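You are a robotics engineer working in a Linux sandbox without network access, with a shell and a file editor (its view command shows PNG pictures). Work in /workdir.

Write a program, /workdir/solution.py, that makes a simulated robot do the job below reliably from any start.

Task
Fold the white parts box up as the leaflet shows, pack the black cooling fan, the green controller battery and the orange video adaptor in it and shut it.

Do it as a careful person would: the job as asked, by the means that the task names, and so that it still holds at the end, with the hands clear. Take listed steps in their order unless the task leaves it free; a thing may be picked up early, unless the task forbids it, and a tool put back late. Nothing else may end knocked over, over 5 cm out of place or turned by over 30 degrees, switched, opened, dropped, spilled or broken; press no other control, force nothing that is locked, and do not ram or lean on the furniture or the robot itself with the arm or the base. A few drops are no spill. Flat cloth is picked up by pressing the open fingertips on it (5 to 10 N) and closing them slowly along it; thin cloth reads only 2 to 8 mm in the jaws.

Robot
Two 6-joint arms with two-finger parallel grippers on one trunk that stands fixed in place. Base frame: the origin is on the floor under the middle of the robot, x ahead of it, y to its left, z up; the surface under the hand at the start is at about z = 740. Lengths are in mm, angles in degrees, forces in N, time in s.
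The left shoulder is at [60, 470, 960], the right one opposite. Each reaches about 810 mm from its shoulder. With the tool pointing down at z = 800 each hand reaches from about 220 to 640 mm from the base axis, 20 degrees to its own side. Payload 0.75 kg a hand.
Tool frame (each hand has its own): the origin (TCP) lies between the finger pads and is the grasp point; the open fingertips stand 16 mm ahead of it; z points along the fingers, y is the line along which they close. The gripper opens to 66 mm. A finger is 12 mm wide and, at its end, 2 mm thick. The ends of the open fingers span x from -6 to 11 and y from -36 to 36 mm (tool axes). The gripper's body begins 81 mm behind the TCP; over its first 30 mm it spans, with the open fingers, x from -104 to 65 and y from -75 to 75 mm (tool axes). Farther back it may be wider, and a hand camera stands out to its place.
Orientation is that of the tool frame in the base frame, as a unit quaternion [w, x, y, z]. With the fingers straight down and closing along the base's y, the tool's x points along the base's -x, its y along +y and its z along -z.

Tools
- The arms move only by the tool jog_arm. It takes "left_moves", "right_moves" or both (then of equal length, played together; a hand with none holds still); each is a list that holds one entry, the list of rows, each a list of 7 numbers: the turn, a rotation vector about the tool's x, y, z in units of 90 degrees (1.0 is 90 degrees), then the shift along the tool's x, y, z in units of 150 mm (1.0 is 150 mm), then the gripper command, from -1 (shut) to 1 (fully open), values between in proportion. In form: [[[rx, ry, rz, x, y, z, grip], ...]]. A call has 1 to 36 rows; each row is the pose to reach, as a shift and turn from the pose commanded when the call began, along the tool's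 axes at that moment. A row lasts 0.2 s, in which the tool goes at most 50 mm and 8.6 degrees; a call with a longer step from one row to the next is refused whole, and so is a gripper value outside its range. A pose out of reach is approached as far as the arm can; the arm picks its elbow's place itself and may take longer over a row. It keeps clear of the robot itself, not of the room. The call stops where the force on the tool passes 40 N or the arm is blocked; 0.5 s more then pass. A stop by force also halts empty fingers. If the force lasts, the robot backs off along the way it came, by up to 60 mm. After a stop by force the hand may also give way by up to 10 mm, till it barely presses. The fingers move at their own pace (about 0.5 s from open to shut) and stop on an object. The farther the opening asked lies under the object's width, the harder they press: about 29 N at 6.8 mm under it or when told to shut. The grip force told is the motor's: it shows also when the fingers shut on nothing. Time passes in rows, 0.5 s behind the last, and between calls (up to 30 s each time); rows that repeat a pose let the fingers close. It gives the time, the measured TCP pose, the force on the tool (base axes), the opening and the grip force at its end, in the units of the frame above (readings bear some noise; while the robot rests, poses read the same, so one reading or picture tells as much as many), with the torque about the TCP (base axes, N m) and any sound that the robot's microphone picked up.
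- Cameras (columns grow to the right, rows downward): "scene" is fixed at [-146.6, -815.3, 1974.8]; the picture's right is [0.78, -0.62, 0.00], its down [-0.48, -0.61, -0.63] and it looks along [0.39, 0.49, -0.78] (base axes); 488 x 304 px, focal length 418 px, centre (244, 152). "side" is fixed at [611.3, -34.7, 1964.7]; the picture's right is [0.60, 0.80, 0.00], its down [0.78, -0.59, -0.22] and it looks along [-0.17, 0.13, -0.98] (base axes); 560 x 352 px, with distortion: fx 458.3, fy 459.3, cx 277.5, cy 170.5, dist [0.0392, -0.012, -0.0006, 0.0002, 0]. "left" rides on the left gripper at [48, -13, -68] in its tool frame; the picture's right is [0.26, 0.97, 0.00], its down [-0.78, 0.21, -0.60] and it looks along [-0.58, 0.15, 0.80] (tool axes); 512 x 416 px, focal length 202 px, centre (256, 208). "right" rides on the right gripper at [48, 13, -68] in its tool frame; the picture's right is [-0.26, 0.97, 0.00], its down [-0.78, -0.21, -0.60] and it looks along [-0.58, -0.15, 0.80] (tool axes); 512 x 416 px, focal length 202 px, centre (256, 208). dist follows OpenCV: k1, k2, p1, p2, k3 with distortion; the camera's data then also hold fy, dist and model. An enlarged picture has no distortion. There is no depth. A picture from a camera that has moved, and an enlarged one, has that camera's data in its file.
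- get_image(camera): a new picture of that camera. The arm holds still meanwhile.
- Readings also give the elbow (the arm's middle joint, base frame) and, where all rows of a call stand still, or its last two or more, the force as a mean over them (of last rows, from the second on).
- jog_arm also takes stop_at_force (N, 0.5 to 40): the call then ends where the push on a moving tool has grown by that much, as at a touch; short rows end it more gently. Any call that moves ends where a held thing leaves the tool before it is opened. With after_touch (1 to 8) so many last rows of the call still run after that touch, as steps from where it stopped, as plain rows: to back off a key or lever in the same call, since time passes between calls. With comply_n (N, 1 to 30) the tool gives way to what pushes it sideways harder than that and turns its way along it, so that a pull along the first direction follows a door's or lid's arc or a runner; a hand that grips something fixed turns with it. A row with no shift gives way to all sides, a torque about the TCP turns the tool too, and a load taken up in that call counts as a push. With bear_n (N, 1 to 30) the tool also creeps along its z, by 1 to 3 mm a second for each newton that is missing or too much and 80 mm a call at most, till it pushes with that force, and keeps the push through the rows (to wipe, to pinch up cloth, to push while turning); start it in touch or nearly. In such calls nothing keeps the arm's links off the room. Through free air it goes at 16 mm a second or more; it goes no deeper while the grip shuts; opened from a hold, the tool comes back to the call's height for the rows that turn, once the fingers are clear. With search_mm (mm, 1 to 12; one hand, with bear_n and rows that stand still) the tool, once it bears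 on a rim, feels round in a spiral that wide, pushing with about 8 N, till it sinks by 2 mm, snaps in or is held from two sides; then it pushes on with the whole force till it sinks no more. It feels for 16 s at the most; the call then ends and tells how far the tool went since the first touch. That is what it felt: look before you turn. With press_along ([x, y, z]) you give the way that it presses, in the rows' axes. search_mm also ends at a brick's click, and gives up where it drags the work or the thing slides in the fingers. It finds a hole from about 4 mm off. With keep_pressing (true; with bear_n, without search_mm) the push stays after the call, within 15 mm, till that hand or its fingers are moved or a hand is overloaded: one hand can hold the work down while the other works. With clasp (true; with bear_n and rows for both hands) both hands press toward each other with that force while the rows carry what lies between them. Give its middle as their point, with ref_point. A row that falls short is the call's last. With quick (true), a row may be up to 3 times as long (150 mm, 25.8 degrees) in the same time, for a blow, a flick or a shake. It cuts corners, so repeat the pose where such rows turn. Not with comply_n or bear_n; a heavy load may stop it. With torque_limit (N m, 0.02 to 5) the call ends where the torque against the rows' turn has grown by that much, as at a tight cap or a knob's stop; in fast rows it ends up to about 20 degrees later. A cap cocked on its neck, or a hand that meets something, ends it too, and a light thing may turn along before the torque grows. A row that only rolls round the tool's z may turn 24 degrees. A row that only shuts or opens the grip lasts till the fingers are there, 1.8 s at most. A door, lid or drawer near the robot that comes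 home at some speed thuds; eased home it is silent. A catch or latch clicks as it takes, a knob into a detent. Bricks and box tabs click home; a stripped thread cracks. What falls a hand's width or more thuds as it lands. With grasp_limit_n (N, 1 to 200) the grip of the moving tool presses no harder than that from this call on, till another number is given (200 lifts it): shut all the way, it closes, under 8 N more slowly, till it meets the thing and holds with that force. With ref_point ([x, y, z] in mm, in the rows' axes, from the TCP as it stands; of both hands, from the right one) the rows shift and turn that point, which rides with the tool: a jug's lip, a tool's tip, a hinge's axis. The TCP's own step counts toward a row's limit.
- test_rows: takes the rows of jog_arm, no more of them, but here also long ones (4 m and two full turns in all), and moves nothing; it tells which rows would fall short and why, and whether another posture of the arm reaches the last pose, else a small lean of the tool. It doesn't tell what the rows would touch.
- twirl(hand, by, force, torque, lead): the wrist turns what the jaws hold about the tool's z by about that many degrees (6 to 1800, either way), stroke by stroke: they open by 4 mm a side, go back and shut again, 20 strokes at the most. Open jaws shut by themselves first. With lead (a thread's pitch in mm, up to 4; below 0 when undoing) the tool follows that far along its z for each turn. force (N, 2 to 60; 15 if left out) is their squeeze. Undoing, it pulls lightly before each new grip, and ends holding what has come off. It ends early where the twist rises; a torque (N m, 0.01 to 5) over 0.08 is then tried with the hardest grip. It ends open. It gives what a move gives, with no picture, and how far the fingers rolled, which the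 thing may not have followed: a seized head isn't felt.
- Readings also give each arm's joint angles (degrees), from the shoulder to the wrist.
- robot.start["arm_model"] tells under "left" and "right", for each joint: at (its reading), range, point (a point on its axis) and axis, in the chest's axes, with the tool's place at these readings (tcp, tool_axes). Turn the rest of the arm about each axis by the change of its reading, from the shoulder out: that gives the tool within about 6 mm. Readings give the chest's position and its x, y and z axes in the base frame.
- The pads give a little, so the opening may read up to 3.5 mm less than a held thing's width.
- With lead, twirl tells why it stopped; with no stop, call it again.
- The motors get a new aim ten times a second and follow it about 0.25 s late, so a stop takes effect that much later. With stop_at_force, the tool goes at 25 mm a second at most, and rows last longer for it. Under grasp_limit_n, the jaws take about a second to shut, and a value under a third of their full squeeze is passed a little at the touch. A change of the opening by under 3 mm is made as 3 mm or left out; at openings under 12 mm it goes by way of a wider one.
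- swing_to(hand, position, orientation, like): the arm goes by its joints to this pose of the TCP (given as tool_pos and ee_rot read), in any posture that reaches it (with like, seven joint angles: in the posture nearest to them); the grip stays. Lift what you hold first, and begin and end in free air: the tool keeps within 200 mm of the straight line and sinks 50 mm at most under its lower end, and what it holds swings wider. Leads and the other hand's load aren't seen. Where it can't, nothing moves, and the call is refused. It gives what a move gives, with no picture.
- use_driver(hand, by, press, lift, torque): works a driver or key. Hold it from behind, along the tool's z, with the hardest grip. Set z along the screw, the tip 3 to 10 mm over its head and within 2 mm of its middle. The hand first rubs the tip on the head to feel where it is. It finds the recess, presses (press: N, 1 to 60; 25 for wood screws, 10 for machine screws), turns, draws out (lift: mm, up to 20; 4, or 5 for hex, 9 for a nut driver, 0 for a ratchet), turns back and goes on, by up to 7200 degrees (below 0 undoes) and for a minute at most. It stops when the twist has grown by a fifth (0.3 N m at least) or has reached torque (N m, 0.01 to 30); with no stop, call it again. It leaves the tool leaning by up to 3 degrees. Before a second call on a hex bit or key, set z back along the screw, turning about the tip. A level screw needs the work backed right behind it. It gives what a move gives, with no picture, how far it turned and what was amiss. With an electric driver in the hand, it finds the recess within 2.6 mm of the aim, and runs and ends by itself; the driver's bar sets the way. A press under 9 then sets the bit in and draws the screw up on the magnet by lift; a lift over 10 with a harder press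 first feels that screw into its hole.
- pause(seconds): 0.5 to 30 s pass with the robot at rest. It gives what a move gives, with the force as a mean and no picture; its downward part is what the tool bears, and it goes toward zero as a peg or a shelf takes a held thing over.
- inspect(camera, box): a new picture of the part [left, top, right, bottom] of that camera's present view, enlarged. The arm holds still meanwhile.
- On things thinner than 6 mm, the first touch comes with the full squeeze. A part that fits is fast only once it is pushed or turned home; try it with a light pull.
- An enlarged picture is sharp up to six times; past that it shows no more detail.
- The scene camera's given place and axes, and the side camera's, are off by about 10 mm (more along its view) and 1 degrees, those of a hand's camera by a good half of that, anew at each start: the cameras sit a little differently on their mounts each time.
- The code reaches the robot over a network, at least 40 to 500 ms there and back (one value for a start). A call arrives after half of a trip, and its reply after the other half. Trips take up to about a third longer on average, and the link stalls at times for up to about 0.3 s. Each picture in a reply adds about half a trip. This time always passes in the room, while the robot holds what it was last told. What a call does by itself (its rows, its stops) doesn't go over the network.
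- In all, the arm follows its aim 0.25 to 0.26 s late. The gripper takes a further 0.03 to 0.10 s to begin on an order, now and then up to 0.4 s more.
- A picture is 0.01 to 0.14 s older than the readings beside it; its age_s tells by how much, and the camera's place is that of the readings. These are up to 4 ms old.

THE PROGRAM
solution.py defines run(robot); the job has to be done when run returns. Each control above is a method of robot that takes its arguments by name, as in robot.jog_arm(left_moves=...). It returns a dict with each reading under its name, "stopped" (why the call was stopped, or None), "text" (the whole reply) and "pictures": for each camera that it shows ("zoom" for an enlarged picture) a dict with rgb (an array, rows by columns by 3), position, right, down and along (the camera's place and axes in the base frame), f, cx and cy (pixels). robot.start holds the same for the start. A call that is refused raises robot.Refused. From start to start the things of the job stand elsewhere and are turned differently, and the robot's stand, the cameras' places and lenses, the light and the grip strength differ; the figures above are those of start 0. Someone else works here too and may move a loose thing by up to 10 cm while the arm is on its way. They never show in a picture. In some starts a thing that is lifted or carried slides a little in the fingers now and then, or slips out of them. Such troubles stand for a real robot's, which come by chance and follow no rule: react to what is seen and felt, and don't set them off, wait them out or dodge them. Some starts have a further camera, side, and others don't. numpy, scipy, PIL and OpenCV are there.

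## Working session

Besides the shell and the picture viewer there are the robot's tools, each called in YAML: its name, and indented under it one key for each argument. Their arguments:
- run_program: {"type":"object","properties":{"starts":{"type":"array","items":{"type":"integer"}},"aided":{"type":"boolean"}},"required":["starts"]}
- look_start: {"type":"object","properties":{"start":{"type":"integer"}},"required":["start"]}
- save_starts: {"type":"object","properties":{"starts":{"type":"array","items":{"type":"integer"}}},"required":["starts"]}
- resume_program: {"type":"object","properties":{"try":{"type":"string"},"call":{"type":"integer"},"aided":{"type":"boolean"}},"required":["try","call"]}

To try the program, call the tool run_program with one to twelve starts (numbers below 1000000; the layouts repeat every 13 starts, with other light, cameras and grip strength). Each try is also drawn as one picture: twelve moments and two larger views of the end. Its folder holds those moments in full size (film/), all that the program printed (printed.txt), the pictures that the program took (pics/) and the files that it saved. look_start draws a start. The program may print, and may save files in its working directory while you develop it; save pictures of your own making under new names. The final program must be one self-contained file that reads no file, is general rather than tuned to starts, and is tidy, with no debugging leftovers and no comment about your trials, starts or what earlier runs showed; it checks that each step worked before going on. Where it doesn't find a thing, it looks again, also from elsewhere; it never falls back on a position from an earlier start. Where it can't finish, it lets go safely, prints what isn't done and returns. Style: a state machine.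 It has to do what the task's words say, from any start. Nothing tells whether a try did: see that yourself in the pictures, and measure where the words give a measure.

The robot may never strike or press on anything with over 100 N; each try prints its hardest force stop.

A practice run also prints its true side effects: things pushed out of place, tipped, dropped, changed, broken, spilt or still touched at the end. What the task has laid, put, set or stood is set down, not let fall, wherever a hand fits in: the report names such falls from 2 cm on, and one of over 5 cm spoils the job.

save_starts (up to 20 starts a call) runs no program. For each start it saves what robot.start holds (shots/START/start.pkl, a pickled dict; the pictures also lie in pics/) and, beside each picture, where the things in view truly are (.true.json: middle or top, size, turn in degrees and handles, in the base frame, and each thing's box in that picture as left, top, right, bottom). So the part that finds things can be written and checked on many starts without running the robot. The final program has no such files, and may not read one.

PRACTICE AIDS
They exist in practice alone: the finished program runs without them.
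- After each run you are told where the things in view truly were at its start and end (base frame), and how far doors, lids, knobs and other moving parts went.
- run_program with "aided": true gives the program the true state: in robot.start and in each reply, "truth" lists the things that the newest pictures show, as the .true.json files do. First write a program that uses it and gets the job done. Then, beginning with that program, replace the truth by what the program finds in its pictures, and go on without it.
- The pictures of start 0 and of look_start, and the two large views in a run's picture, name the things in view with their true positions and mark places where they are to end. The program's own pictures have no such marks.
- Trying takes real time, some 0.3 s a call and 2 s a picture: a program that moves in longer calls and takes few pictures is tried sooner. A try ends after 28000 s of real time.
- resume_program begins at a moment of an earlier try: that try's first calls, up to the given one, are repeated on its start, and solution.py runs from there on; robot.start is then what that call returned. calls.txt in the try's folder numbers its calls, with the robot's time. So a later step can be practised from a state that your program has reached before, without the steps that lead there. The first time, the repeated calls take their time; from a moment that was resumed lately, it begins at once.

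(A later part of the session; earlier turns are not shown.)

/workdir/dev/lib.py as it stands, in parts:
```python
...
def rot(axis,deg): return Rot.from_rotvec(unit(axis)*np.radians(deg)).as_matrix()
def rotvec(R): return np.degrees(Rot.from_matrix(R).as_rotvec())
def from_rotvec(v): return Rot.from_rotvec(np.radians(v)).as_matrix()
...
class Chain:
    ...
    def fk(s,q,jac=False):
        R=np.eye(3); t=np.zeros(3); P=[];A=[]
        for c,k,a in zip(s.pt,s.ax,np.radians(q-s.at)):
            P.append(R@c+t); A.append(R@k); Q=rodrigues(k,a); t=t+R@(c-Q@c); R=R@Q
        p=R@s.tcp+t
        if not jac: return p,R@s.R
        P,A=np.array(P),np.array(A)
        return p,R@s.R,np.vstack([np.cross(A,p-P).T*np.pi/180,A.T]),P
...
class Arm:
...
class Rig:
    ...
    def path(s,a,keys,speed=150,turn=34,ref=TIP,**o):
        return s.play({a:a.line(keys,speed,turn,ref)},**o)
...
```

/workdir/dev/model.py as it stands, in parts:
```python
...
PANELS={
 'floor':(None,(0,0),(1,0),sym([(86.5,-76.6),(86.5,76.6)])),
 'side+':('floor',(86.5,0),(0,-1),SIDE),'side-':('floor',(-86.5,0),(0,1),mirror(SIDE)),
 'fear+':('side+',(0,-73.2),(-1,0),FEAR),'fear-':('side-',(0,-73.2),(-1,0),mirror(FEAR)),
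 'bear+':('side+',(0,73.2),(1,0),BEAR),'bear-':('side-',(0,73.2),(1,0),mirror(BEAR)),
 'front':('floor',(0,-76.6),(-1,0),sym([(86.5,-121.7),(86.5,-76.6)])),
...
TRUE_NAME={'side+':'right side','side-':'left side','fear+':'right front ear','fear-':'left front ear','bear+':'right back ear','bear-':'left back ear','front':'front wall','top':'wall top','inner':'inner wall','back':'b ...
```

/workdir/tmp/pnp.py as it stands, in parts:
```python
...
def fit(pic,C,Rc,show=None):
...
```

run_program:
  starts: [1,6,0,2,3]
  aided: true

```text
start 1: the program ran to its end; ended at 71 s after 56 calls; force stops 0; side effects: none; picture: runs/022_start1/film.png
truly, at the start (base frame, mm): white parts box middle [445.0, 85.0, 741.0], turned 8.0 degrees; black cooling fan middle [330.0, -191.0, 748.0], turned -58.0 degrees; white parts box inside top [445.0, 86.0, 743.0], turned 8.0 degrees; green controller battery middle [455.0, -177.0, 748.0], turned 96.0 degrees; orange video adaptor middle [597.0, -122.0, 748.0], turned -104.0 degrees; white parts box left side middle [337.0, 69.0, 741.0], turned to 0.0 degrees (shut 90.0, open 0.0); white parts box left back ear middle [323.0, 167.0, 741.0], turned to 0.0 degrees (shut 90.0, open 0.0); white parts box left front ear middle [351.0, -32.0, 741.0], turned to -0.0 degrees (shut 90.0, open 0.0); white parts box back wall middle [431.0, 183.0, 741.0], turned to -0.0 degrees (shut 90.0, open 0.0); white parts box front wall middle [459.0, -14.0, 741.0], turned to -0.0 degrees (shut 90.0, open 0.0); white parts box wall top middle [463.0, -39.0, 741.0], turned to -0.0 degrees (shut 90.0, open 0.0); white parts box left lid wing middle [319.0, 265.0, 741.0], turned to 0.0 degrees (shut 90.0, open 0.0); white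 parts box inner wall middle [466.0, -65.0, 741.0], turned to 0.0 degrees (shut 90.0, open 0.0); white parts box lid middle [418.0, 276.0, 741.0], turned to 0.0 degrees (shut 90.0, open 0.0); white parts box right side middle [553.0, 100.0, 741.0], turned to 0.0 degrees (shut 90.0, open 0.0); white parts box right back ear middle [539.0, 198.0, 741.0], turned to 0.0 degrees (shut 90.0, open 0.0)
truly, at the end (base frame, mm): white parts box middle [445.0, 85.0, 741.0], turned 8.0 degrees; black cooling fan middle [330.0, -191.0, 748.0], turned -58.0 degrees; white parts box inside top [445.0, 86.0, 743.0], turned 8.0 degrees; green controller battery middle [455.0, -177.0, 748.0], turned 96.0 degrees; orange video adaptor middle [597.0, -122.0, 748.0], turned -104.0 degrees; white parts box left front ear middle [351.0, -32.0, 741.0], turned to -0.0 degrees (shut 90.0, open 0.0); white parts box front wall middle [459.0, -14.0, 741.0], turned to -0.0 degrees (shut 90.0, open 0.0); white parts box left side middle [337.0, 69.0, 741.0], turned to 0.0 degrees (shut 90.0, open 0.0); white parts box wall top middle [463.0, -39.0, 741.0], turned to -0.0 degrees (shut 90.0, open 0.0); white parts box inner wall middle [466.0, -65.0, 741.0], turned to 0.0 degrees (shut 90.0, open 0.0); white parts box left back ear middle [323.0, 167.0, 741.0], turned to 0.0 degrees (shut 90.0, open 0.0); white parts box right front ear middle [567.0, -1.0, 741.0], turned to -0.0 degrees (shut 90.0, open 0.0); white parts box back wall middle [431.0, 183.0, 741.0], turned to -0.0 degrees (shut 90.0, open 0.0); white parts box right side middle [553.0, 100.0, 741.0], turned to 0.0 degrees (shut 90.0, open 0.0); white parts box right back ear middle [539.0, 198.0, 741.0], turned to 0.0 degrees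 (shut 90.0, open 0.0); white parts box left lid wing middle [319.0, 265.0, 741.0], turned to 0.0 degrees (shut 90.0, open 0.0)
truly, parts that move: white parts box left side turns from 90 (shut) to 0 (open) degrees: 0 at the start, 0 to 0 on the way, 0 at the end; white parts box left back ear turns from 90 (shut) to 0 (open) degrees: 0 at the start, 0 to 0 on the way, 0 at the end; white parts box left front ear turns from 90 (shut) to 0 (open) degrees: -0 at the start, -0 to -0 on the way, -0 at the end; white parts box back wall turns from 90 (shut) to 0 (open) degrees: -0 at the start, -0 to -0 on the way, -0 at the end; white parts box front wall turns from 90 (shut) to 0 (open) degrees: -0 at the start, -0 to -0 on the way, -0 at the end; white parts box wall top turns from 90 (shut) to 0 (open) degrees: -0 at the start, -0 to -0 on the way, -0 at the end; white parts box left lid wing turns from 90 (shut) to 0 (open) degrees: 0 at the start, 0 to 0 on the way, 0 at the end; white parts box inner wall turns from 90 (shut) to 0 (open) degrees: 0 at the start, 0 to 0 on the way, 0 at the end

start 6: the program ran to its end; ended at 127 s after 56 calls; force stops 0; side effects: none; picture: runs/022_start6/film.png
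truly, at the start (base frame, mm): white parts box middle [438.0, 322.0, 741.0], turned 6.0 degrees; black cooling fan middle [612.0, 115.0, 748.0], turned 32.0 degrees; white parts box inside top [437.0, 323.0, 743.0], turned 6.0 degrees; green controller battery middle [503.0, 26.0, 748.0], turned -79.0 degrees; orange video adaptor middle [541.0, -106.0, 748.0], turned -148.0 degrees; white parts box back wall middle [428.0, 420.0, 741.0], turned to 0.0 degrees (shut 90.0, open 0.0); white parts box left side middle [329.0, 311.0, 741.0], turned to 0.0 degrees (shut 90.0, open 0.0); white parts box front wall middle [447.0, 223.0, 741.0], turned to -0.0 degrees (shut 90.0, open 0.0); white parts box right side middle [546.0, 332.0, 741.0], turned to 0.0 degrees (shut 90.0, open 0.0); white parts box wall top middle [450.0, 197.0, 741.0], turned to 0.0 degrees (shut 90.0, open 0.0); white parts box left back ear middle [320.0, 409.0, 741.0], turned to 0.0 degrees (shut 90.0, open 0.0); white parts box left front ear middle [339.0, 210.0, 741.0], turned to -0.0 degrees (shut 90.0, open 0.0); white parts box right back ear middle [536.0, 430.0, 741.0], turned to 0.0 degrees (shut 90.0, open 0.0); white parts box inner wall middle [452.0, 172.0, 741.0], turned to 0.0 degrees (shut 90.0, open 0.0); white parts box right front ear middle [556.0, 231.0, 741.0], turned to -0.0 degrees (shut 90.0, open 0.0); green test plug middle [415.0, -238.0, 745.0], turned 90.0 degrees
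truly, at the end (base frame, mm): white parts box middle [438.0, 322.0, 741.0], turned 6.0 degrees; black cooling fan middle [612.0, 115.0, 748.0], turned 32.0 degrees; white parts box inside top [437.0, 323.0, 743.0], turned 6.0 degrees; green controller battery middle [503.0, 26.0, 748.0], turned -79.0 degrees; orange video adaptor middle [541.0, -106.0, 748.0], turned -148.0 degrees; white parts box inner wall middle [452.0, 172.0, 741.0], turned to 0.0 degrees (shut 90.0, open 0.0); white parts box wall top middle [450.0, 197.0, 741.0], turned to 0.0 degrees (shut 90.0, open 0.0); white parts box front wall middle [447.0, 223.0, 741.0], turned to -0.0 degrees (shut 90.0, open 0.0); white parts box right front ear middle [556.0, 231.0, 741.0], turned to -0.0 degrees (shut 90.0, open 0.0); white parts box left front ear middle [339.0, 210.0, 741.0], turned to -0.0 degrees (shut 90.0, open 0.0); black test plug middle [535.0, -238.0, 745.0], turned 90.0 degrees; white test plug middle [505.0, -246.0, 745.0], turned 90.0 degrees; green test plug middle [415.0, -238.0, 745.0], turned 90.0 degrees; yellow test plug middle [475.0, -254.0, 745.0], turned 90.0 degrees; white parts box right side middle [546.0, 332.0, 741.0], turned to 0.0 degrees (shut 90.0, open 0.0); red test plug middle [445.0, -262.0, 745.0], turned 90.0 degrees
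truly, parts that move: white parts box back wall turns from 90 (shut) to 0 (open) degrees: 0 at the start, 0 to 0 on the way, 0 at the end; white parts box left side turns from 90 (shut) to 0 (open) degrees: 0 at the start, 0 to 0 on the way, 0 at the end; white parts box front wall turns from 90 (shut) to 0 (open) degrees: -0 at the start, -0 to -0 on the way, -0 at the end; white parts box right side turns from 90 (shut) to 0 (open) degrees: 0 at the start, 0 to 0 on the way, 0 at the end; white parts box wall top turns from 90 (shut) to 0 (open) degrees: 0 at the start, 0 to 0 on the way, 0 at the end; white parts box left back ear turns from 90 (shut) to 0 (open) degrees: 0 at the start, 0 to 0 on the way, 0 at the end; white parts box left front ear turns from 90 (shut) to 0 (open) degrees: -0 at the start, -0 to -0 on the way, -0 at the end; white parts box right back ear turns from 90 (shut) to 0 (open) degrees: 0 at the start, 0 to 0 on the way, 0 at the end

start 0: the program ran to its end; ended at 64 s after 56 calls; force stops 0; side effects: none; picture: runs/022_start0/film.png
truly, at the start (base frame, mm): white parts box middle [420.0, 224.0, 741.0], turned 10.0 degrees; black cooling fan middle [400.0, -43.0, 748.0], turned 25.0 degrees; white parts box inside top [420.0, 226.0, 743.0], turned 10.0 degrees; green controller battery middle [548.0, 32.0, 748.0], turned -80.0 degrees; orange video adaptor middle [495.0, -71.0, 748.0], turned 175.0 degrees; white parts box left side middle [312.0, 206.0, 741.0], turned to 0.0 degrees (shut 90.0, open 0.0); white parts box left back ear middle [296.0, 303.0, 741.0], turned to 0.0 degrees (shut 90.0, open 0.0); white parts box back wall middle [403.0, 322.0, 741.0], turned to -0.0 degrees (shut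 90.0, open 0.0); white parts box left front ear middle [330.0, 106.0, 741.0], turned to -0.0 degrees (shut 90.0, open 0.0); white parts box front wall middle [437.0, 126.0, 741.0], turned to -0.0 degrees (shut 90.0, open 0.0); white parts box wall top middle [441.0, 101.0, 741.0], turned to -0.0 degrees (shut 90.0, open 0.0); white parts box inner wall middle [445.0, 76.0, 741.0], turned to 0.0 degrees (shut 90.0, open 0.0); white parts box right side middle [528.0, 242.0, 741.0], turned to 0.0 degrees (shut 90.0, open 0.0); white parts box left lid wing middle [289.0, 401.0, 741.0], turned to 0.0 degrees (shut 90.0, open 0.0); white parts box lid middle [387.0, 415.0, 741.0], turned to 0.0 degrees (shut 90.0, open 0.0); white parts box right back ear middle [511.0, 340.0, 741.0], turned to 0.0 degrees (shut 90.0, open 0.0)
truly, at the end (base frame, mm): white parts box middle [420.0, 224.0, 741.0], turned 10.0 degrees; black cooling fan middle [400.0, -43.0, 748.0], turned 25.0 degrees; white parts box inside top [420.0, 226.0, 743.0], turned 10.0 degrees; green controller battery middle [548.0, 32.0, 748.0], turned -80.0 degrees; orange video adaptor middle [495.0, -71.0, 748.0], turned 175.0 degrees; white parts box left side middle [312.0, 206.0, 741.0], turned to 0.0 degrees (shut 90.0, open 0.0); white parts box left back ear middle [296.0, 303.0, 741.0], turned to 0.0 degrees (shut 90.0, open 0.0); white parts box left front ear middle [330.0, 106.0, 741.0], turned to -0.0 degrees (shut 90.0, open 0.0); white parts box back wall middle [403.0, 322.0, 741.0], turned to -0.0 degrees (shut 90.0, open 0.0); white parts box front wall middle [437.0, 126.0, 741.0], turned to -0.0 degrees (shut 90.0, open 0.0); white parts box wall top middle [441.0, 101.0, 741.0],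 turned to -0.0 degrees (shut 90.0, open 0.0); white parts box left lid wing middle [289.0, 401.0, 741.0], turned to 0.0 degrees (shut 90.0, open 0.0); white parts box inner wall middle [445.0, 76.0, 741.0], turned to 0.0 degrees (shut 90.0, open 0.0); white parts box lid middle [387.0, 415.0, 741.0], turned to 0.0 degrees (shut 90.0, open 0.0); white parts box right side middle [528.0, 242.0, 741.0], turned to 0.0 degrees (shut 90.0, open 0.0); white parts box right back ear middle [511.0, 340.0, 741.0], turned to 0.0 degrees (shut 90.0, open 0.0)
truly, parts that move: white parts box left side turns from 90 (shut) to 0 (open) degrees: 0 at the start, 0 to 0 on the way, 0 at the end; white parts box left back ear turns from 90 (shut) to 0 (open) degrees: 0 at the start, 0 to 0 on the way, 0 at the end; white parts box back wall turns from 90 (shut) to 0 (open) degrees: -0 at the start, -0 to -0 on the way, -0 at the end; white parts box left front ear turns from 90 (shut) to 0 (open) degrees: -0 at the start, -0 to -0 on the way, -0 at the end; white parts box front wall turns from 90 (shut) to 0 (open) degrees: -0 at the start, -0 to -0 on the way, -0 at the end; white parts box wall top turns from 90 (shut) to 0 (open) degrees: -0 at the start, -0 to -0 on the way, -0 at the end; white parts box inner wall turns from 90 (shut) to 0 (open) degrees: 0 at the start, 0 to 0 on the way, 0 at the end; white parts box right side turns from 90 (shut) to 0 (open) degrees: 0 at the start, 0 to 0 on the way, 0 at the end

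start 2: the program ran to its end; ended at 67 s after 56 calls; force stops 0; side effects: none; picture: runs/022_start2/film.png
truly, at the start (base frame, mm): white parts box middle [539.0, 210.0, 741.0], turned 177.0 degrees; black cooling fan middle [321.0, 30.0, 748.0], turned 1.0 degrees; white parts box inside top [539.0, 208.0, 743.0], turned 177.0 degrees; green controller battery middle [417.0, -127.0, 748.0], turned 180.0 degrees; orange video adaptor middle [530.0, -217.0, 748.0], turned 173.0 degrees; white parts box right back ear middle [425.0, 116.0, 741.0], turned to 0.0 degrees (shut 90.0, open 0.0); white parts box right side middle [430.0, 215.0, 741.0], turned to 0.0 degrees (shut 90.0, open 0.0); white parts box right lid wing middle [431.0, 18.0, 741.0], turned to 0.0 degrees (shut 90.0, open 0.0); white parts box right front ear middle [435.0, 316.0, 741.0], turned to -0.0 degrees (shut 90.0, open 0.0); green test plug middle [415.0, -338.0, 745.0], turned 90.0 degrees; white parts box back wall middle [534.0, 110.0, 741.0], turned to -0.0 degrees (shut 90.0, open 0.0); white parts box lid flap middle [526.0, -73.0, 741.0], turned to 0.0 degrees (shut 90.0, open 0.0); red test plug middle [445.0, -362.0, 745.0], turned 90.0 degrees; white parts box lid middle [530.0, 16.0, 741.0], turned to 0.0 degrees (shut 90.0, open 0.0); yellow test plug middle [475.0, -354.0, 745.0], turned 90.0 degrees; white test plug middle [505.0, -346.0, 745.0], turned 90.0 degrees
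truly, at the end (base frame, mm): white parts box middle [539.0, 210.0, 741.0], turned 177.0 degrees; black cooling fan middle [321.0, 30.0, 748.0], turned 1.0 degrees; white parts box inside top [539.0, 208.0, 743.0], turned 177.0 degrees; green controller battery middle [417.0, -127.0, 748.0], turned 180.0 degrees; orange video adaptor middle [530.0, -217.0, 748.0], turned 173.0 degrees; white parts box right back ear middle [425.0, 116.0, 741.0], turned to 0.0 degrees (shut 90.0, open 0.0); white parts box right lid wing middle [431.0, 18.0, 741.0], turned to 0.0 degrees (shut 90.0, open 0.0); white parts box back wall middle [534.0, 110.0, 741.0], turned to -0.0 degrees (shut 90.0, open 0.0); white parts box lid middle [530.0, 16.0, 741.0], turned to 0.0 degrees (shut 90.0, open 0.0); white parts box right side middle [430.0, 215.0, 741.0], turned to 0.0 degrees (shut 90.0, open 0.0); white parts box lid flap middle [526.0, -73.0, 741.0], turned to 0.0 degrees (shut 90.0, open 0.0); white parts box left lid wing middle [629.0, 9.0, 741.0], turned to 0.0 degrees (shut 90.0, open 0.0); white parts box left back ear middle [643.0, 106.0, 741.0], turned to 0.0 degrees (shut 90.0, open 0.0); white parts box right front ear middle [435.0, 316.0, 741.0], turned to -0.0 degrees (shut 90.0, open 0.0); white parts box front wall middle [543.0, 309.0, 741.0], turned to -0.0 degrees (shut 90.0, open 0.0); white parts box left side middle [648.0, 204.0, 741.0], turned to 0.0 degrees (shut 90.0, open 0.0)
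truly, parts that move: white parts box right back ear turns from 90 (shut) to 0 (open) degrees: 0 at the start, 0 to 0 on the way, 0 at the end; white parts box right side turns from 90 (shut) to 0 (open) degrees: 0 at the start, 0 to 0 on the way, 0 at the end; white parts box right lid wing turns from 90 (shut) to 0 (open) degrees: 0 at the start, 0 to 0 on the way, 0 at the end; white parts box right front ear turns from 90 (shut) to 0 (open) degrees: -0 at the start, -0 to -0 on the way, -0 at the end; white parts box back wall turns from 90 (shut) to 0 (open) degrees: -0 at the start, -0 to -0 on the way, -0 at the end; white parts box lid flap turns from 90 (shut) to 0 (open) degrees: 0 at the start, 0 to 0 on the way, 0 at the end; white parts box lid turns from 90 (shut) to 0 (open) degrees: 0 at the start, 0 to 0 on the way, 0 at the end; white parts box left lid wing turns from 90 (shut) to 0 (open) degrees: 0 at the start, 0 to 0 on the way, 0 at the end

start 3: the program ran to its end; ended at 70 s after 56 calls; force stops 0; side effects: none; picture: runs/022_start3/film.png
truly, at the start (base frame, mm): white parts box middle [308.0, 171.0, 741.0], turned -13.0 degrees; black cooling fan middle [280.0, -77.0, 748.0], turned -96.0 degrees; white parts box inside top [309.0, 173.0, 743.0], turned -13.0 degrees; green controller battery middle [512.0, -174.0, 748.0], turned -41.0 degrees; orange video adaptor middle [547.0, 8.0, 748.0], turned 144.0 degrees; white parts box right back ear middle [437.0, 243.0, 741.0], turned to 0.0 degrees (shut 90.0, open 0.0); white parts box right lid wing middle [449.0, 340.0, 741.0], turned to 0.0 degrees (shut 90.0, open 0.0); white parts box right side middle [415.0, 146.0, 741.0], turned to 0.0 degrees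 (shut 90.0, open 0.0); white parts box back wall middle [331.0, 268.0, 741.0], turned to -0.0 degrees (shut 90.0, open 0.0); white parts box lid middle [352.0, 359.0, 741.0], turned to 0.0 degrees (shut 90.0, open 0.0); white parts box lid flap middle [372.0, 447.0, 741.0], turned to 0.0 degrees (shut 90.0, open 0.0); white parts box inner wall middle [274.0, 24.0, 741.0], turned to 0.0 degrees (shut 90.0, open 0.0); white parts box right front ear middle [392.0, 47.0, 741.0], turned to -0.0 degrees (shut 90.0, open 0.0); white parts box wall top middle [280.0, 49.0, 741.0], turned to -0.0 degrees (shut 90.0, open 0.0); white parts box front wall middle [286.0, 74.0, 741.0], turned to -0.0 degrees (shut 90.0, open 0.0); leaflet middle [746.0, 180.0, 873.0], turned -85.0 degrees
truly, at the end (base frame, mm): white parts box middle [308.0, 171.0, 741.0], turned -13.0 degrees; black cooling fan middle [280.0, -77.0, 748.0], turned -96.0 degrees; white parts box inside top [309.0, 173.0, 743.0], turned -13.0 degrees; green controller battery middle [512.0, -174.0, 748.0], turned -41.0 degrees; orange video adaptor middle [547.0, 8.0, 748.0], turned 144.0 degrees; white parts box wall top middle [280.0, 49.0, 741.0], turned to -0.0 degrees (shut 90.0, open 0.0); white parts box front wall middle [286.0, 74.0, 741.0], turned to -0.0 degrees (shut 90.0, open 0.0); white parts box inner wall middle [274.0, 24.0, 741.0], turned to 0.0 degrees (shut 90.0, open 0.0); white parts box left front ear middle [179.0, 97.0, 741.0], turned to -0.0 degrees (shut 90.0, open 0.0); white parts box right front ear middle [392.0, 47.0, 741.0], turned to -0.0 degrees (shut 90.0, open 0.0); white parts box left side middle [202.0, 196.0, 741.0], turned to 0.0 degrees (shut 90.0, open 0.0);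 white parts box right side middle [415.0, 146.0, 741.0], turned to 0.0 degrees (shut 90.0, open 0.0); white parts box back wall middle [331.0, 268.0, 741.0], turned to -0.0 degrees (shut 90.0, open 0.0); white parts box left back ear middle [225.0, 292.0, 741.0], turned to 0.0 degrees (shut 90.0, open 0.0); white parts box right back ear middle [437.0, 243.0, 741.0], turned to 0.0 degrees (shut 90.0, open 0.0); white parts box lid middle [352.0, 359.0, 741.0], turned to 0.0 degrees (shut 90.0, open 0.0)
truly, parts that move: white parts box right back ear turns from 90 (shut) to 0 (open) degrees: 0 at the start, 0 to 0 on the way, 0 at the end; white parts box right lid wing turns from 90 (shut) to 0 (open) degrees: 0 at the start, 0 to 0 on the way, 0 at the end; white parts box right side turns from 90 (shut) to 0 (open) degrees: 0 at the start, 0 to 0 on the way, 0 at the end; white parts box back wall turns from 90 (shut) to 0 (open) degrees: -0 at the start, -0 to -0 on the way, -0 at the end; white parts box lid turns from 90 (shut) to 0 (open) degrees: 0 at the start, 0 to 0 on the way, 0 at the end; white parts box lid flap turns from 90 (shut) to 0 (open) degrees: 0 at the start, 0 to 0 on the way, 0 at the end; white parts box inner wall turns from 90 (shut) to 0 (open) degrees: 0 at the start, 0 to 0 on the way, 0 at the end; white parts box right front ear turns from 90 (shut) to 0 (open) degrees: -0 at the start, -0 to -0 on the way, -0 at the end
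```

```bash
cd /workdir; cat > tmp/survey.py <<'E'
import sys; sys.path.insert(0,'tmp')
from pnp import *
def truebox(T):
    P=[];Q=[]
    for n,(par,pt,ax,poly) in PANELS.items():
        t=T.get(TRUE_NAME.get(n,'white parts box'))
        if t is None: continue
        poly=np.array(poly); P.append((poly.min(0)+poly.max(0))/2); Q.append(t['centre'][:2])
    P,Q=np.array(P),np.array(Q); a,b=P-P.mean(0),Q-Q.mean(0); yaw=np.degrees(np.arctan2((a[:,0]*b[:,1]-a[:,1]*b[:,0]).sum(),(a*b).sum()))
    B=rot(Z,yaw); o=Q.mean(0)-B[:2,:2]@P.mean(0); return np.array([*o,740.]),B
out={}
for s in sys.argv[2:]:
    rec=pickle.load(open(f'runs/{sys.argv[1]}_start{s}/rec.pkl','rb')); o,B=truebox(rec[-1]['truth']); print('start',s,o,rotvec(B)); out[s]=[]
    for i,r in enumerate(rec):
        p=r['pic']; Rc=np.column_stack([p['right'],p['down'],p['along']]); U,_,V=np.linalg.svd(Rc); Rc=U@V
        C,R2,n,e=fit(p,B.T@(p['position']-o),B.T@Rc,f'tmp/f{i%12}.png' if s==sys.argv[-1] else None)
        C=o+B@C; R2=B@R2; dR=R2@Rc.T
        print(r['arm'][0],i,n,round(e,2),'cam',C-p['position'],'rot',rotvec(dR),'| tool',r['R'].T@(C-p['position']),r['R'].T@rotvec(dR),p['f'],p['cx'])
        out[s].append(dict(arm=r['arm'],q=r['q'],qc=r['qc'],p=r['p'],R=r['R'],C0=np.array(p['position']),R0=Rc,C=C,Rc=R2,n=n,e=e))
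pickle.dump(out,open('tmp/survey.pkl','wb'))
E
python3 tmp/survey.py 022 1 6 0 2 3 | cut -c1-150 | awk 'NR<=50 || /start/ || NR%4==0'
```

```text
start 1 [444.9  85.  740. ] [0.  0.  8.1]
l 0 420 0.25 cam [-5.9  2.   0.6] rot [-0.7  0.8 -0.6] | tool [ 5.6 -2.7  0.6] [ 0.7 -0.3  1. ] 202.0 256.0
l 1 454 0.25 cam [-9.1  2.2 -0.3] rot [-0.7  1.1 -0.8] | tool [ 9.2 -0.9 -1.1] [1.1 0.4 1. ] 202.0 256.0
l 2 302 0.25 cam [-0.9  0.6  0.7] rot [-0.2  0.2 -1.1] | tool [ 0.3 -1.1 -0.7] [-0.7 -0.3  0.8] 202.0 256.0
l 3 121 0.24 cam [ 1.5 -1.4  0.4] rot [-0.4  0.1 -1. ] | tool [ 0.7  1.9 -0.5] [-0.7 -0.1  0.9] 202.0 256.0
l 4 199 0.25 cam [-2.3 -0.3  1.3] rot [-0.5 -0.5 -1.1] | tool [-1.2 -0.6 -2.3] [-1.1  0.3  0.6] 202.0 256.0
l 5 403 0.26 cam [-7.  -4.3  1.8] rot [-1.2  0.  -1. ] | tool [ 6.4  4.4 -3.2] [0.3 1.5 0.5] 202.0 256.0
l 6 201 0.25 cam [-4.9  2.2  1.3] rot [-1.1  0.2 -0.4] | tool [ 5.1 -0.   2.1] [ 0.7 -0.3  0.9] 202.0 256.0
l 7 274 0.24 cam [-4.2 -2.2  3.2] rot [-1.2 -0.4 -0.6] | tool [ 4.9  1.6 -2.6] [0.8 0.8 0.6] 202.0 256.0
l 8 383 0.26 cam [-1.3 -1.1  1.8] rot [-0.4 -0.5 -1. ] | tool [-0.5  0.6 -2.3] [-1.   0.3  0.6] 202.0 256.0
l 9 184 0.25 cam [-4.4  2.5  1.2] rot [-1.   0.5 -0.4] | tool [ 4.6 -1.   2.2] [ 0.6 -0.4  1. ] 202.0 256.0
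l 10 295 0.25 cam [-1.4  4.  -2.5] rot [-0.6 -1.  -0.6] | tool [4.3 0.3 2.3] [-0.8 -0.3  0.9] 202.0 256.0
l 11 273 0.25 cam [-0.1 -0.8  3.3] rot [-0.6 -1.7  0.2] | tool [ 1.6  1.9 -2.4] [0.8 1.4 0.8] 202.0 256.0
r 12 376 0.24 cam [-8.9  6.6 -8.4] rot [-0.8 -2.5  1.3] | tool [12.2 -1.1  6.7] [-0.3 -1.2 -2.6] 202.0 256.0
r 13 337 0.25 cam [ -6.    3.2 -11. ] rot [-3.9 -2.7 -0.2] | tool [ 4.4  1.3 12.1] [ 4.6 -1.2 -0.1] 202.0 256.0
r 14 406 0.25 cam [-4.1  1.3 -6.4] rot [-2.6 -4.2 -2.1] | tool [1.4 5.  5.7] [5.1 0.3 1.8] 202.0 256.0
r 15 312 0.25 cam [ -7.7   5.7 -11.8] rot [-5.4 -1.7 -0.2] | tool [ 1.5  0.1 15.1] [ 5.2 -1.   1.8] 202.0 256.0
r 16 165 0.25 cam [-2.2  3.4  1.3] rot [-1.3 -4.8 -0.3] | tool [-3.   0.7 -2.9] [4.7 1.7 0.3] 202.0 256.0
r 17 219 0.49 cam [-5.  -7.2 -6.9] rot [-0.2 -1.2 -0. ] | tool [  3.1 -10.    3.9] [ 0.1 -1.1 -0.4] 202.0 256.0
r 18 339 0.25 cam [-2.3  1.7 -6. ] rot [-3.3 -3.2 -0.8] | tool [0.7 3.1 5.9] [ 4.4  1.6 -0.2] 202.0 256.0
r 19 344 0.25 cam [-7.3  7.9 -8.6] rot [-1.8 -2.4  0.5] | tool [ 9.9 -3.3  9. ] [-0.  -2.4 -2. ] 202.0 256.0
r 20 333 0.25 cam [-3.5  2.5 -8.5] rot [-2.8 -2.9  0.5] | tool [3.7 2.2 8.5] [ 3.6 -1.2 -1.4] 202.0 256.0
r 21 351 0.25 cam [-7.3  1.4 -9.6] rot [-4.2 -1.2  1.5] | tool [ 6.8 -0.3 10. ] [ 4.   2.  -1.2] 202.0 256.0
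r 22 434 0.25 cam [-3.2  1.  -4.6] rot [-5.9 -2.4 -1.2] | tool [-0.2  1.1  5.6] [1.7 5.5 2.9] 202.0 256.0
r 23 360 0.24 cam [-0.4  2.6 -2.6] rot [-2.7 -3.5  0.1] | tool [-2.2  1.7  2.4] [ 4.   1.6 -1. ] 202.0 256.0
start 6 [437.6 321.9 740. ] [0.  0.  5.6]
l 0 397 0.25 cam [-7.8 -0.9  5.7] rot [-1.1 -1.  -2.9] | tool [ 7.4 -3.5 -5.2] [-0.9 -2.5  1.8] 202.0 256.0
l 1 323 0.25 cam [-13.   -6.3   2.6] rot [-1.1 -1.9 -2.7] | tool [14.5 -1.1 -1.8] [ 1.3 -2.6  1.8] 202.0 256.0
l 2 307 0.26 cam [ 0.9 -2.1  7.6] rot [-0.2 -1.  -2.9] | tool [ 3.1  0.1 -7.3] [-2.5  0.3  1.6] 202.0 256.0
l 3 351 0.25 cam [-14.8  -2.9   3.4] rot [-2.1 -0.4 -2.9] | tool [12.3 -4.8 -8. ] [ 2.1 -2.3  1.9] 202.0 256.0
l 4 227 0.24 cam [-0.3 -8.3  8.5] rot [-0.5 -0.  -3.5] | tool [  0.6   5.4 -10.5] [-2.5 -0.3  2.5] 202.0 256.0
l 5 198 0.24 cam [ 5.1 -8.   8.1] rot [ 0.2 -1.  -3.5] | tool [ 3.1  7.8 -9.2] [-1.5  1.5  2.9] 202.0 256.0
l 6 265 0.25 cam [ -0.8 -11.8   8.8] rot [ 0.1 -0.6 -3.6] | tool [  0.2  10.7 -10.1] [-2.   0.6  3. ] 202.0 256.0
l 7 446 0.25 cam [-14.2 -13.4   6.9] rot [-0.4 -2.3 -3.1] | tool [17.7  6.7 -8.4] [2.  0.9 3.2] 202.0 256.0
l 8 213 0.25 cam [-6.   1.4  5.5] rot [-0.  -1.5 -2.7] | tool [ 8.1 -1.  -1.1] [-2.  -1.6  1.7] 202.0 256.0
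l 9 282 0.25 cam [-10.5  -4.4   3.8] rot [ 2.  -1.9 -2.1] | tool [10.5  5.2 -2.5] [-0.1 -2.3  2.6] 202.0 256.0
l 10 276 0.27 cam [ -2.2 -10.9   9.2] rot [ 2.2 -2.2 -2.3] | tool [ 8.4  9.4 -7. ] [2.  0.6 3.3] 202.0 256.0
l 11 392 0.26 cam [  1.9 -10.4  10.7] rot [ 0.7 -1.1 -3.6] | tool [  3.6  10.6 -10. ] [-1.5  1.2  3.3] 202.0 256.0
r 12 467 0.25 cam [ 4.8 -7.8 -1. ] rot [3.1 2.3 0.4] | tool [ 8.5 -3.4 -0.3] [-1.8 -3.4  0.7] 202.0 256.0
r 13 457 0.25 cam [10.2 -7.4 -1.4] rot [2.7 2.8 0.1] | tool [12.4  1.1  2.2] [ 0.5 -3.3  1.9] 202.0 256.0
r 14 470 0.25 cam [ 7.2 -8.7 -2.4] rot [2.8 2.7 0.7] | tool [11.  -1.5  3.4] [-1.3 -3.5  1.1] 202.0 256.0
r 15 371 0.25 cam [11.1 -7.1 -0.2] rot [2.5 2.6 0.2] | tool [12.9  2.1  1.5] [ 0.9 -2.9  2. ] 202.0 256.0
r 16 189 0.25 cam [ 7.  -9.5 -2.1] rot [2.5 2.8 0.4] | tool [11.3 -1.6  3.6] [-1.7 -3.2  1.3] 202.0 256.0
r 17 341 0.25 cam [ 1.4 -5.7  7.3] rot [ 2.6  1.6 -0.4] | tool [ 0.9 -0.1 -9.4] [-2.9 -0.8  0.7] 202.0 256.0
r 18 417 0.25 cam [ 0.7 -2.3  7.3] rot [ 1.2  2.  -0.5] | tool [-2.2  1.6 -7.2] [-1.2  1.2  1.7] 202.0 256.0
r 19 463 0.25 cam [10.1 -8.1 -0.9] rot [ 2.9  2.  -0.2] | tool [12.7  2.4  1.1] [ 1.2 -2.3  2.3] 202.0 256.0
r 20 433 0.25 cam [ 1.2 -4.8  3.9] rot [ 3.2  1.  -1.1] | tool [ 1.3 -1.3 -6. ] [-2.8 -2.1  0.7] 202.0 256.0
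r 21 441 0.24 cam [11.1 -8.3 -0.8] rot [2.  3.  0.4] | tool [13.2  2.1  3.7] [-0.2 -3.1  1.9] 202.0 256.0
r 22 438 0.25 cam [10.7 -7.7 -0.7] rot [2.1 3.  0.8] | tool [12.7  0.8  3.6] [-0.3 -3.4  1.6] 202.0 256.0
r 23 466 0.25 cam [10.2 -7.3 -0.6] rot [ 3.   1.9 -0.1] | tool [12.2  2.7  0.3] [ 1.8 -2.3  2.1] 202.0 256.0
start 0 [419.8 224.6 740. ] [0.  0.  9.7]
l 0 426 0.24 cam [-7.9  0.8 -2.7] rot [-3.2  2.1  5.1] | tool [ 5.2 -6.2  2.6] [ 5.5  1.2 -3. ] 202.0 256.0
l 4 113 0.51 cam [  96.1 -324.5  -66.2] rot [12.8  6.9 18.3] | tool [-198.6 -276.3  -56.4] [-11.2  18.1  -9.8] 202.0 256.0
l 8 244 0.25 cam [-2.6 12.  -6.5] rot [-3.4  1.3  6.1] | tool [ -1.8 -12.1   6.7] [ 0.8 -2.5 -6.6] 202.0 256.0
r 12 393 0.25 cam [-15.5  22.8 -15.2] rot [-7.4 -6.7  4.9] | tool [-18.7 -15.8  19.8] [-5.7  2.2 -9.3] 202.0 256.0
r 16 98 0.31 cam [ 8.9 15.7 58.2] rot [-7.8  2.9  6.6] | tool [-12.7 -34.  -48.9] [-4.8  3.7 -8.7] 202.0 256.0
r 20 302 0.25 cam [-7.1 24.3 -7.3] rot [-6.8 -7.4  4.9] | tool [-17.5 -14.7  13. ] [-2.   5.2 -9.7] 202.0 256.0
start 2 [538.9 209.1 740. ] [  0.    0.  177.3]
l 3 152 0.24 cam [-2.2  1.7 -7.3] rot [-2.5 -0.1  1.2] | tool [-5.  -2.2  5.6] [-1.4 -0.8 -2.3] 202.0 256.0
l 7 251 0.25 cam [ 1.1  1.5 -4.5] rot [-1.3 -0.3  2.6] | tool [-1.8 -3.4  2.9] [ 0.2  2.1 -1.9] 202.0 256.0
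l 11 204 0.24 cam [-4.   1.6 -7.1] rot [-2.  -0.8  1.3] | tool [-5.7 -1.6  5.8] [-1.5 -0.3 -2. ] 202.0 256.0
r 15 245 0.24 cam [-4.7  2.3  1.3] rot [ 1.8 -0.7 -0.7] | tool [-1.2  4.6 -2.5] [ 0.3 -1.6  1.2] 202.0 256.0
r 19 266 0.25 cam [-4.4  3.   3. ] rot [ 1.5 -0.4 -1.3] | tool [ 1.3  5.5 -2.3] [-0.7 -1.4  1.3] 202.0 256.0
r 23 339 0.25 cam [-5.1  3.5  4.4] rot [ 1.8  0.  -1. ] | tool [ 4.5  4.6 -4. ] [-1.5 -0.2  1.4] 202.0 256.0
start 3 [308.5 171.5 740. ] [  0.    0.  -13.1]
l 2 153 0.59 cam [-302.5  -19.6  -86.5] rot [ -6.7 -16.3 -19.7] | tool [ 282.  -140.3  -12.3] [  2.3 -25.    8.3] 202.0 256.0
l 6 207 0.26 cam [  5.5   0.3 -12. ] rot [0.6 3.1 1.3] | tool [-9.7 -1.   8.9] [-1.1  2.4 -2.2] 202.0 256.0
l 10 351 0.25 cam [-6.3 -4.2 -4.4] rot [0.9 2.7 1.3] | tool [-4.6 -1.1  7.4] [ 2.6 -0.7 -1.6] 202.0 256.0
r 14 426 0.25 cam [5.9 2.6 0.3] rot [-2.3 -2.3  3.5] | tool [ 5.6 -2.5  2. ] [-1.8 -0.1 -4.5] 202.0 256.0
r 18 352 0.25 cam [-8.   0.1 -0. ] rot [-1.  -2.   3.7] | tool [ 7.1 -1.4  3.3] [ 2.6  0.  -3.4] 202.0 256.0
r 22 342 0.26 cam [ 2.7 -7.6  0.1] rot [-1.3 -1.9  3.7] | tool [ 7.6 -0.6 -2.6] [ 0.6  2.9 -3.2] 202.0 256.0
```

```bash
cd /workdir; cat > tmp/cal.py <<'E'
import sys; sys.path.insert(0,'dev')
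from lib import *
from scipy.optimize import least_squares
np.set_printoptions(precision=2)
out=pickle.load(open('tmp/survey.pkl','rb'))
def grav(ch,q):
    p,R,J,P=ch.fk(q,True); A=J[3:].T
    # masses: upper arm, forearm, wrist, hand
    pts=[(1,(P[1]+P[2])/2,.8),(2,(P[2]+P[3])/2,.33),(3,(P[3]+P[4])/2,.42),(4,P[5],.12),(5,p+R@[-10,0,-110],.8)]
    t=np.zeros(6)
    for k,c,m in pts:
        for j in range(k+1): t[j]+=A[j]@np.cross((c-P[j])/1000,[0,0,-9.81*m])
    return t
for mode in('off','off+flex','off+flex+gain','off+flex+base'):
  print(mode)
  for s,rec in out.items():
    st=pickle.load(open(f'shots/{s}/start.pkl','rb'))
    for name in('left','right'):
        ch=Arm(name,st).chain; rs=[r for r in rec if r['arm']==name and r['e']<.28 and r['n']>140]
        for r in rs: r['g']=grav(ch,r['q'])
        def res(x):
            o=[]
            for r in rs:
                q=r['q']+x[:6]
                if 'flex' in mode: q=q+x[12:18]*r['g']
                if 'gain' in mode: q=q+x[18:24]*r['q']/100
                p,R=ch.fk(q); p0,R0=ch.fk(r['q'])
                if 'base' in mode: p=from_rotvec(x[21:24])@(p-ch.pt[1])+ch.pt[1]+x[18:21]; R=from_rotvec(x[21:24])@R
                C=p+R@(R0.T@(r['C0']-p0)+x[6:9]); Rc=R@from_rotvec(x[9:12])@R0.T@r['R0']
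                o.append(np.r_[C-r['C'],rotvec(Rc@r['Rc'].T)*3])
            return np.array(o)
        f=lambda x:np.r_[res(x).ravel(),x*.02]
        x=least_squares(f,np.zeros(24),loss='soft_l1').x; e=res(x)
        print(s,name[0],len(rs),'rms %.2f mm %.2f deg'%(np.sqrt((e[:,:3]**2).sum(1).mean()),np.sqrt((e[:,3:]**2).sum(1).mean())/3),'off',x[:6],'cam',x[6:12],'flex' if 'flex' in mode else '',x[13:18] if 'flex' in mode else '', x[18:] if mode.count('+')>1 else '')
E
python3 tmp/cal.py
```

```text
off
1 l 11 rms 1.67 mm 0.36 deg off [  0.2   -0.51   1.13   0.42  -1.58 -13.29] cam [  0.55 -10.87  -1.71   0.14   0.63 -12.66]   
1 r 11 rms 1.63 mm 0.32 deg off [ 1.4   1.03 -1.06 -4.91  0.98 12.64] cam [ 3.11 -8.25  1.59  0.31  0.39 -9.61]   
6 l 12 rms 2.59 mm 0.40 deg off [ 1.39 -0.38  1.07 -1.69 -2.33  9.87] cam [10.27 10.28 -6.99  0.66  0.21 10.03]   
6 r 12 rms 1.64 mm 0.33 deg off [ -1.21  -0.38   0.25   3.98  -0.38 -22.06] cam [-1.51 17.91  0.35  0.82 -0.77 20.27]   
0 l 11 rms 2.28 mm 0.31 deg off [-1.26 -0.69  0.63  4.46 -0.96 87.13] cam [-31.2   59.98   4.42   0.3    0.3   85.31]   
0 r 11 rms 5.22 mm 0.95 deg off [ 1.86  1.66 -2.81 -7.28  3.73 29.01] cam [-15.01 -26.28  16.03   0.17   0.2  -32.71]   
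2 l 11 rms 1.47 mm 0.30 deg off [-0.16 -0.56  0.66  1.55 -1.34 -8.18] cam [-5.73 -8.47  6.06  0.13  0.33 -9.4 ]   
2 r 12 rms 1.30 mm 0.30 deg off [ 0.26 -0.29  0.83  0.37 -2.25  7.26] cam [ 3.33 -4.39 -4.35  0.16  0.14 -5.97]   
3 l 9 rms 3.71 mm 0.43 deg off [-1.08  0.98 -1.73  0.29  3.48 -1.71] cam [-7.92 -1.26 13.61 -0.28  0.   -2.71]   
3 r 12 rms 1.77 mm 0.37 deg off [ 0.37  0.42 -0.98 -1.99  1.47  8.  ] cam [  7.91  -7.54  -1.05   0.2    0.51 -10.76]   
off+flex
1 l 11 rms 1.48 mm 0.34 deg off [ 0.23 -1.27  1.53  0.35 -1.34 -9.07] cam [ 2.12 -7.2  -1.06  0.1   0.68 -8.46] flex [ 0.09 -0.13  0.83  0.61 -2.02] 
1 r 11 rms 1.32 mm 0.30 deg off [ 1.39  1.92 -1.54 -5.07  0.78  6.96] cam [ 2.72 -2.88  0.81  0.12  0.49 -3.9 ] flex [-0.08  0.08 -0.34  1.18  4.81] 
6 l 12 rms 2.21 mm 0.24 deg off [ 1.35 -0.94  1.91 -2.22 -2.21 25.3 ] cam [ 9.13 25.95 -7.22  0.55  0.43 25.33] flex [ 0.11 -0.32  2.85  0.96  5.37] 
6 r 12 rms 1.27 mm 0.30 deg off [ -1.22   1.81   3.37   4.03  -0.32 -18.74] cam [ 0.27 15.24 -0.52  0.84 -0.81 16.83] flex [-0.2  -0.77 -0.32  0.05 -3.17] 
0 l 11 rms 2.02 mm 0.41 deg off [-1.19 -0.94 -0.27  4.32 -1.01 39.46] cam [-1.22 32.59  4.57  0.37  0.28 37.6 ] flex [0.01 0.36 1.06 0.09 3.54] 
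0 r 11 rms 5.19 mm 0.85 deg off [ 1.86  1.35 -1.52 -7.22  2.95 23.21] cam [-13.79 -23.03  16.88   0.23   0.21 -26.94] flex [ 0.02 -0.27  1.54  2.06 13.2 ] 
2 l 11 rms 1.35 mm 0.23 deg off [-0.18 -0.46  1.45  1.51 -1.29 -4.74] cam [-4.68 -5.91  6.55  0.13  0.39 -5.95] flex [-0.02 -0.23  0.8   0.43 -2.58] 
2 r 12 rms 1.21 mm 0.29 deg off [ 0.26 -0.53 -0.29  0.35 -2.17  6.08] cam [ 3.02 -3.28 -3.87  0.16  0.16 -4.76] flex [ 0.01  0.3   0.36 -0.47 -2.59] 
3 l 9 rms 3.44 mm 0.41 deg off [ -1.08   1.81  -1.58   0.37   3.4  -12.17] cam [-10.79  -8.44  12.97  -0.33  -0.07 -13.19] flex [-0.09 -0.04 -0.93 -0.08 -1.31] 
3 r 12 rms 1.52 mm 0.37 deg off [ 0.36  0.18  1.74 -1.93  1.35 14.87] cam [  8.04 -14.26  -0.49   0.23   0.49 -17.69] flex [ 0.02 -0.67  0.37  1.08  4.33] 
off+flex+gain
1 l 11 rms 0.93 mm 0.29 deg off [ -0.26  -1.22   4.46   0.36  -1.1  -30.79] cam [ -9.75 -23.22   0.84   0.19   0.63 -30.12] flex [ 0.1  -0.72  0.92  1.87 -6.07] [ 0.93 -0.88 -1.23  0.16  0.37 -0.  ]
1 r 11 rms 0.90 mm 0.32 deg off [ 1.78  1.28 -5.21 -4.99  0.87 11.19] cam [ 4.26 -6.85 -0.46  0.17  0.46 -8.17] flex [ 0.    0.59 -0.58  0.29 13.22] [-0.68  0.69  1.66 -0.54  0.33 -0.58]
6 l 12 rms 1.95 mm 0.23 deg off [ 1.12  0.92  3.13 -2.22 -2.24 -3.33] cam [ 8.07 -2.49 -6.85  0.6   0.27 -3.31] flex [-0.35 -0.24  3.6   1.68  0.9 ] [ 0.79  3.43 -1.11  0.52  0.39  0.  ]
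6 r 12 rms 1.01 mm 0.18 deg off [ -0.31   5.92  -0.23   4.09  -0.55 -10.47] cam [ 4.75  8.3  -2.98  0.7  -0.82  8.65] flex [-0.73 -0.11  1.18  0.03 -7.55] [-1.36  3.19  0.59  1.74  0.16  0.27]
0 l 11 rms 1.22 mm 0.41 deg off [-1.46  1.12  3.07  4.33 -0.52 31.57] cam [ 1.43 26.28  3.65  0.31  0.3  29.67] flex [-0.37  0.02  0.75  0.57  1.81] [ 0.63  2.31 -2.21 -0.09 -0.76 -0.25]
0 r 11 rms 5.00 mm 0.81 deg off [ 1.57  2.85 -8.07 -7.34  2.91 19.82] cam [-12.91 -21.17  18.39   0.14   0.42 -23.55] flex [-0.33  1.08 -1.88  1.85 34.12] [ 0.5   3.34  1.66 -4.39  0.33 -0.88]
2 l 11 rms 1.35 mm 0.22 deg off [-0.17 -1.02  2.62  1.49 -1.6  -4.89] cam [-4.84 -5.91  6.37  0.11  0.32 -6.06] flex [ 0.09 -0.5   1.96  1.17 -7.36] [-0.04 -0.9  -0.19  1.34  0.46 -0.11]
2 r 12 rms 1.15 mm 0.26 deg off [ 0.44  2.03 -1.6   0.37 -2.16  5.49] cam [ 3.11 -2.73 -4.95  0.17  0.15 -4.16] flex [-0.34  0.64  0.72 -0.66 -7.18] [-0.36  1.93 -0.3   0.72 -0.08  0.23]
3 l 9 rms 2.61 mm 0.35 deg off [ -0.22   2.44  -3.26   0.37   3.16 -14.27] cam [-10.93 -10.19  11.06  -0.22   0.1  -15.3 ] flex [-0.2   0.45 -5.62 -1.12 22.31] [-1.79  0.74  0.4  -5.35 -0.56  0.85]
3 r 12 rms 1.32 mm 0.35 deg off [ 0.61 -0.18 -1.77 -1.84  2.22 15.77] cam [  8.63 -15.3   -1.24   0.24   0.57 -18.69] flex [ 0.07 -0.   -1.02 -0.21 14.67] [-0.41  0.18  0.8  -2.16 -0.92 -0.46]
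off+flex+base
1 l 11 rms 0.71 mm 0.14 deg off [ 0.01  0.53  0.43  0.46 -0.96 -0.3 ] cam [ 3.5   1.19 -0.95 -0.02  0.6   0.6 ] flex [-0.01 -0.22  0.33  0.06 -0.26] [-4.55  2.57  0.67 -0.11 -0.21 -0.02]
1 r 11 rms 0.40 mm 0.11 deg off [ 0.68  2.02 -0.57 -4.61  0.35  8.73] cam [ 3.87 -5.    1.74  0.07  0.52 -5.72] flex [-0.03  0.06  0.57  0.54  1.02] [ 1.16  2.44  2.93  0.48 -0.83  0.67]
6 l 12 rms 0.62 mm 0.12 deg off [ 0.4   0.01 -0.   -1.95 -1.94  2.05] cam [ 8.6   3.61 -4.05  0.41  0.11  2.74] flex [-0.   -0.07  0.7   0.33  0.93] [-7.34 -0.78  2.51  0.15  0.38 -0.4 ]
6 r 12 rms 0.42 mm 0.07 deg off [-0.46 -1.22  0.73  2.98 -0.15  4.88] cam [ 6.21 -5.78  2.66  0.45 -0.82 -6.29] flex [ 0.03 -0.19  0.05  0.41  0.33] [ 0.68 -2.93 -3.18  0.16  0.87 -0.47]
0 l 11 rms 0.97 mm 0.21 deg off [-0.68 -0.04 -1.15  4.17 -0.35 -7.26] cam [-0.83 -7.42  3.87  0.35  0.   -9.03] flex [-0.    0.16 -0.06  0.04  0.45] [-5.64  3.17 -1.12 -0.22  0.26  0.68]
0 r 11 rms 4.97 mm 0.69 deg off [ 1.11 -0.57 -0.84 -7.18  1.81  5.44] cam [-10.69 -11.69  10.54   0.06   0.25  -8.54] flex [-0.04  0.1  -0.59  0.58  1.95] [ 6.48  4.86  2.7  -2.06  0.41  1.06]
2 l 11 rms 0.73 mm 0.13 deg off [-0.17 -0.9   0.22  1.16 -1.12 -3.23] cam [-3.71 -4.56  5.44  0.09  0.31 -4.37] flex [ 0.01 -0.05 -0.07  0.05 -0.16] [-2.47 -0.1  -0.95 -0.01  0.72  0.18]
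2 r 12 rms 0.58 mm 0.11 deg off [-0.15  0.33  0.17  0.45 -1.86 -2.88] cam [ 0.31  2.96 -1.83  0.32  0.27  3.54] flex [ 0.02 -0.11  0.25  0.23  1.39] [-7.48  0.13  0.85  0.38 -0.03 -0.13]
3 l 9 rms 0.74 mm 0.21 deg off [-0.12 -0.12 -0.87  0.68  3.04  3.87] cam [-6.76  2.01 14.24 -0.07 -0.14  2.1 ] flex [-0.03  0.22 -0.64  0.04 -1.15] [ 9.16  1.05 -0.47  0.33  0.34  0.07]
3 r 12 rms 0.68 mm 0.17 deg off [ 0.31 -0.07  0.47 -2.13  0.87 12.44] cam [  8.75 -11.87  -0.92   0.2    0.46 -15.09] flex [-0.01 -0.03  0.64  0.3   0.52] [3.73 2.29 0.36 0.2  0.19 0.31]
```

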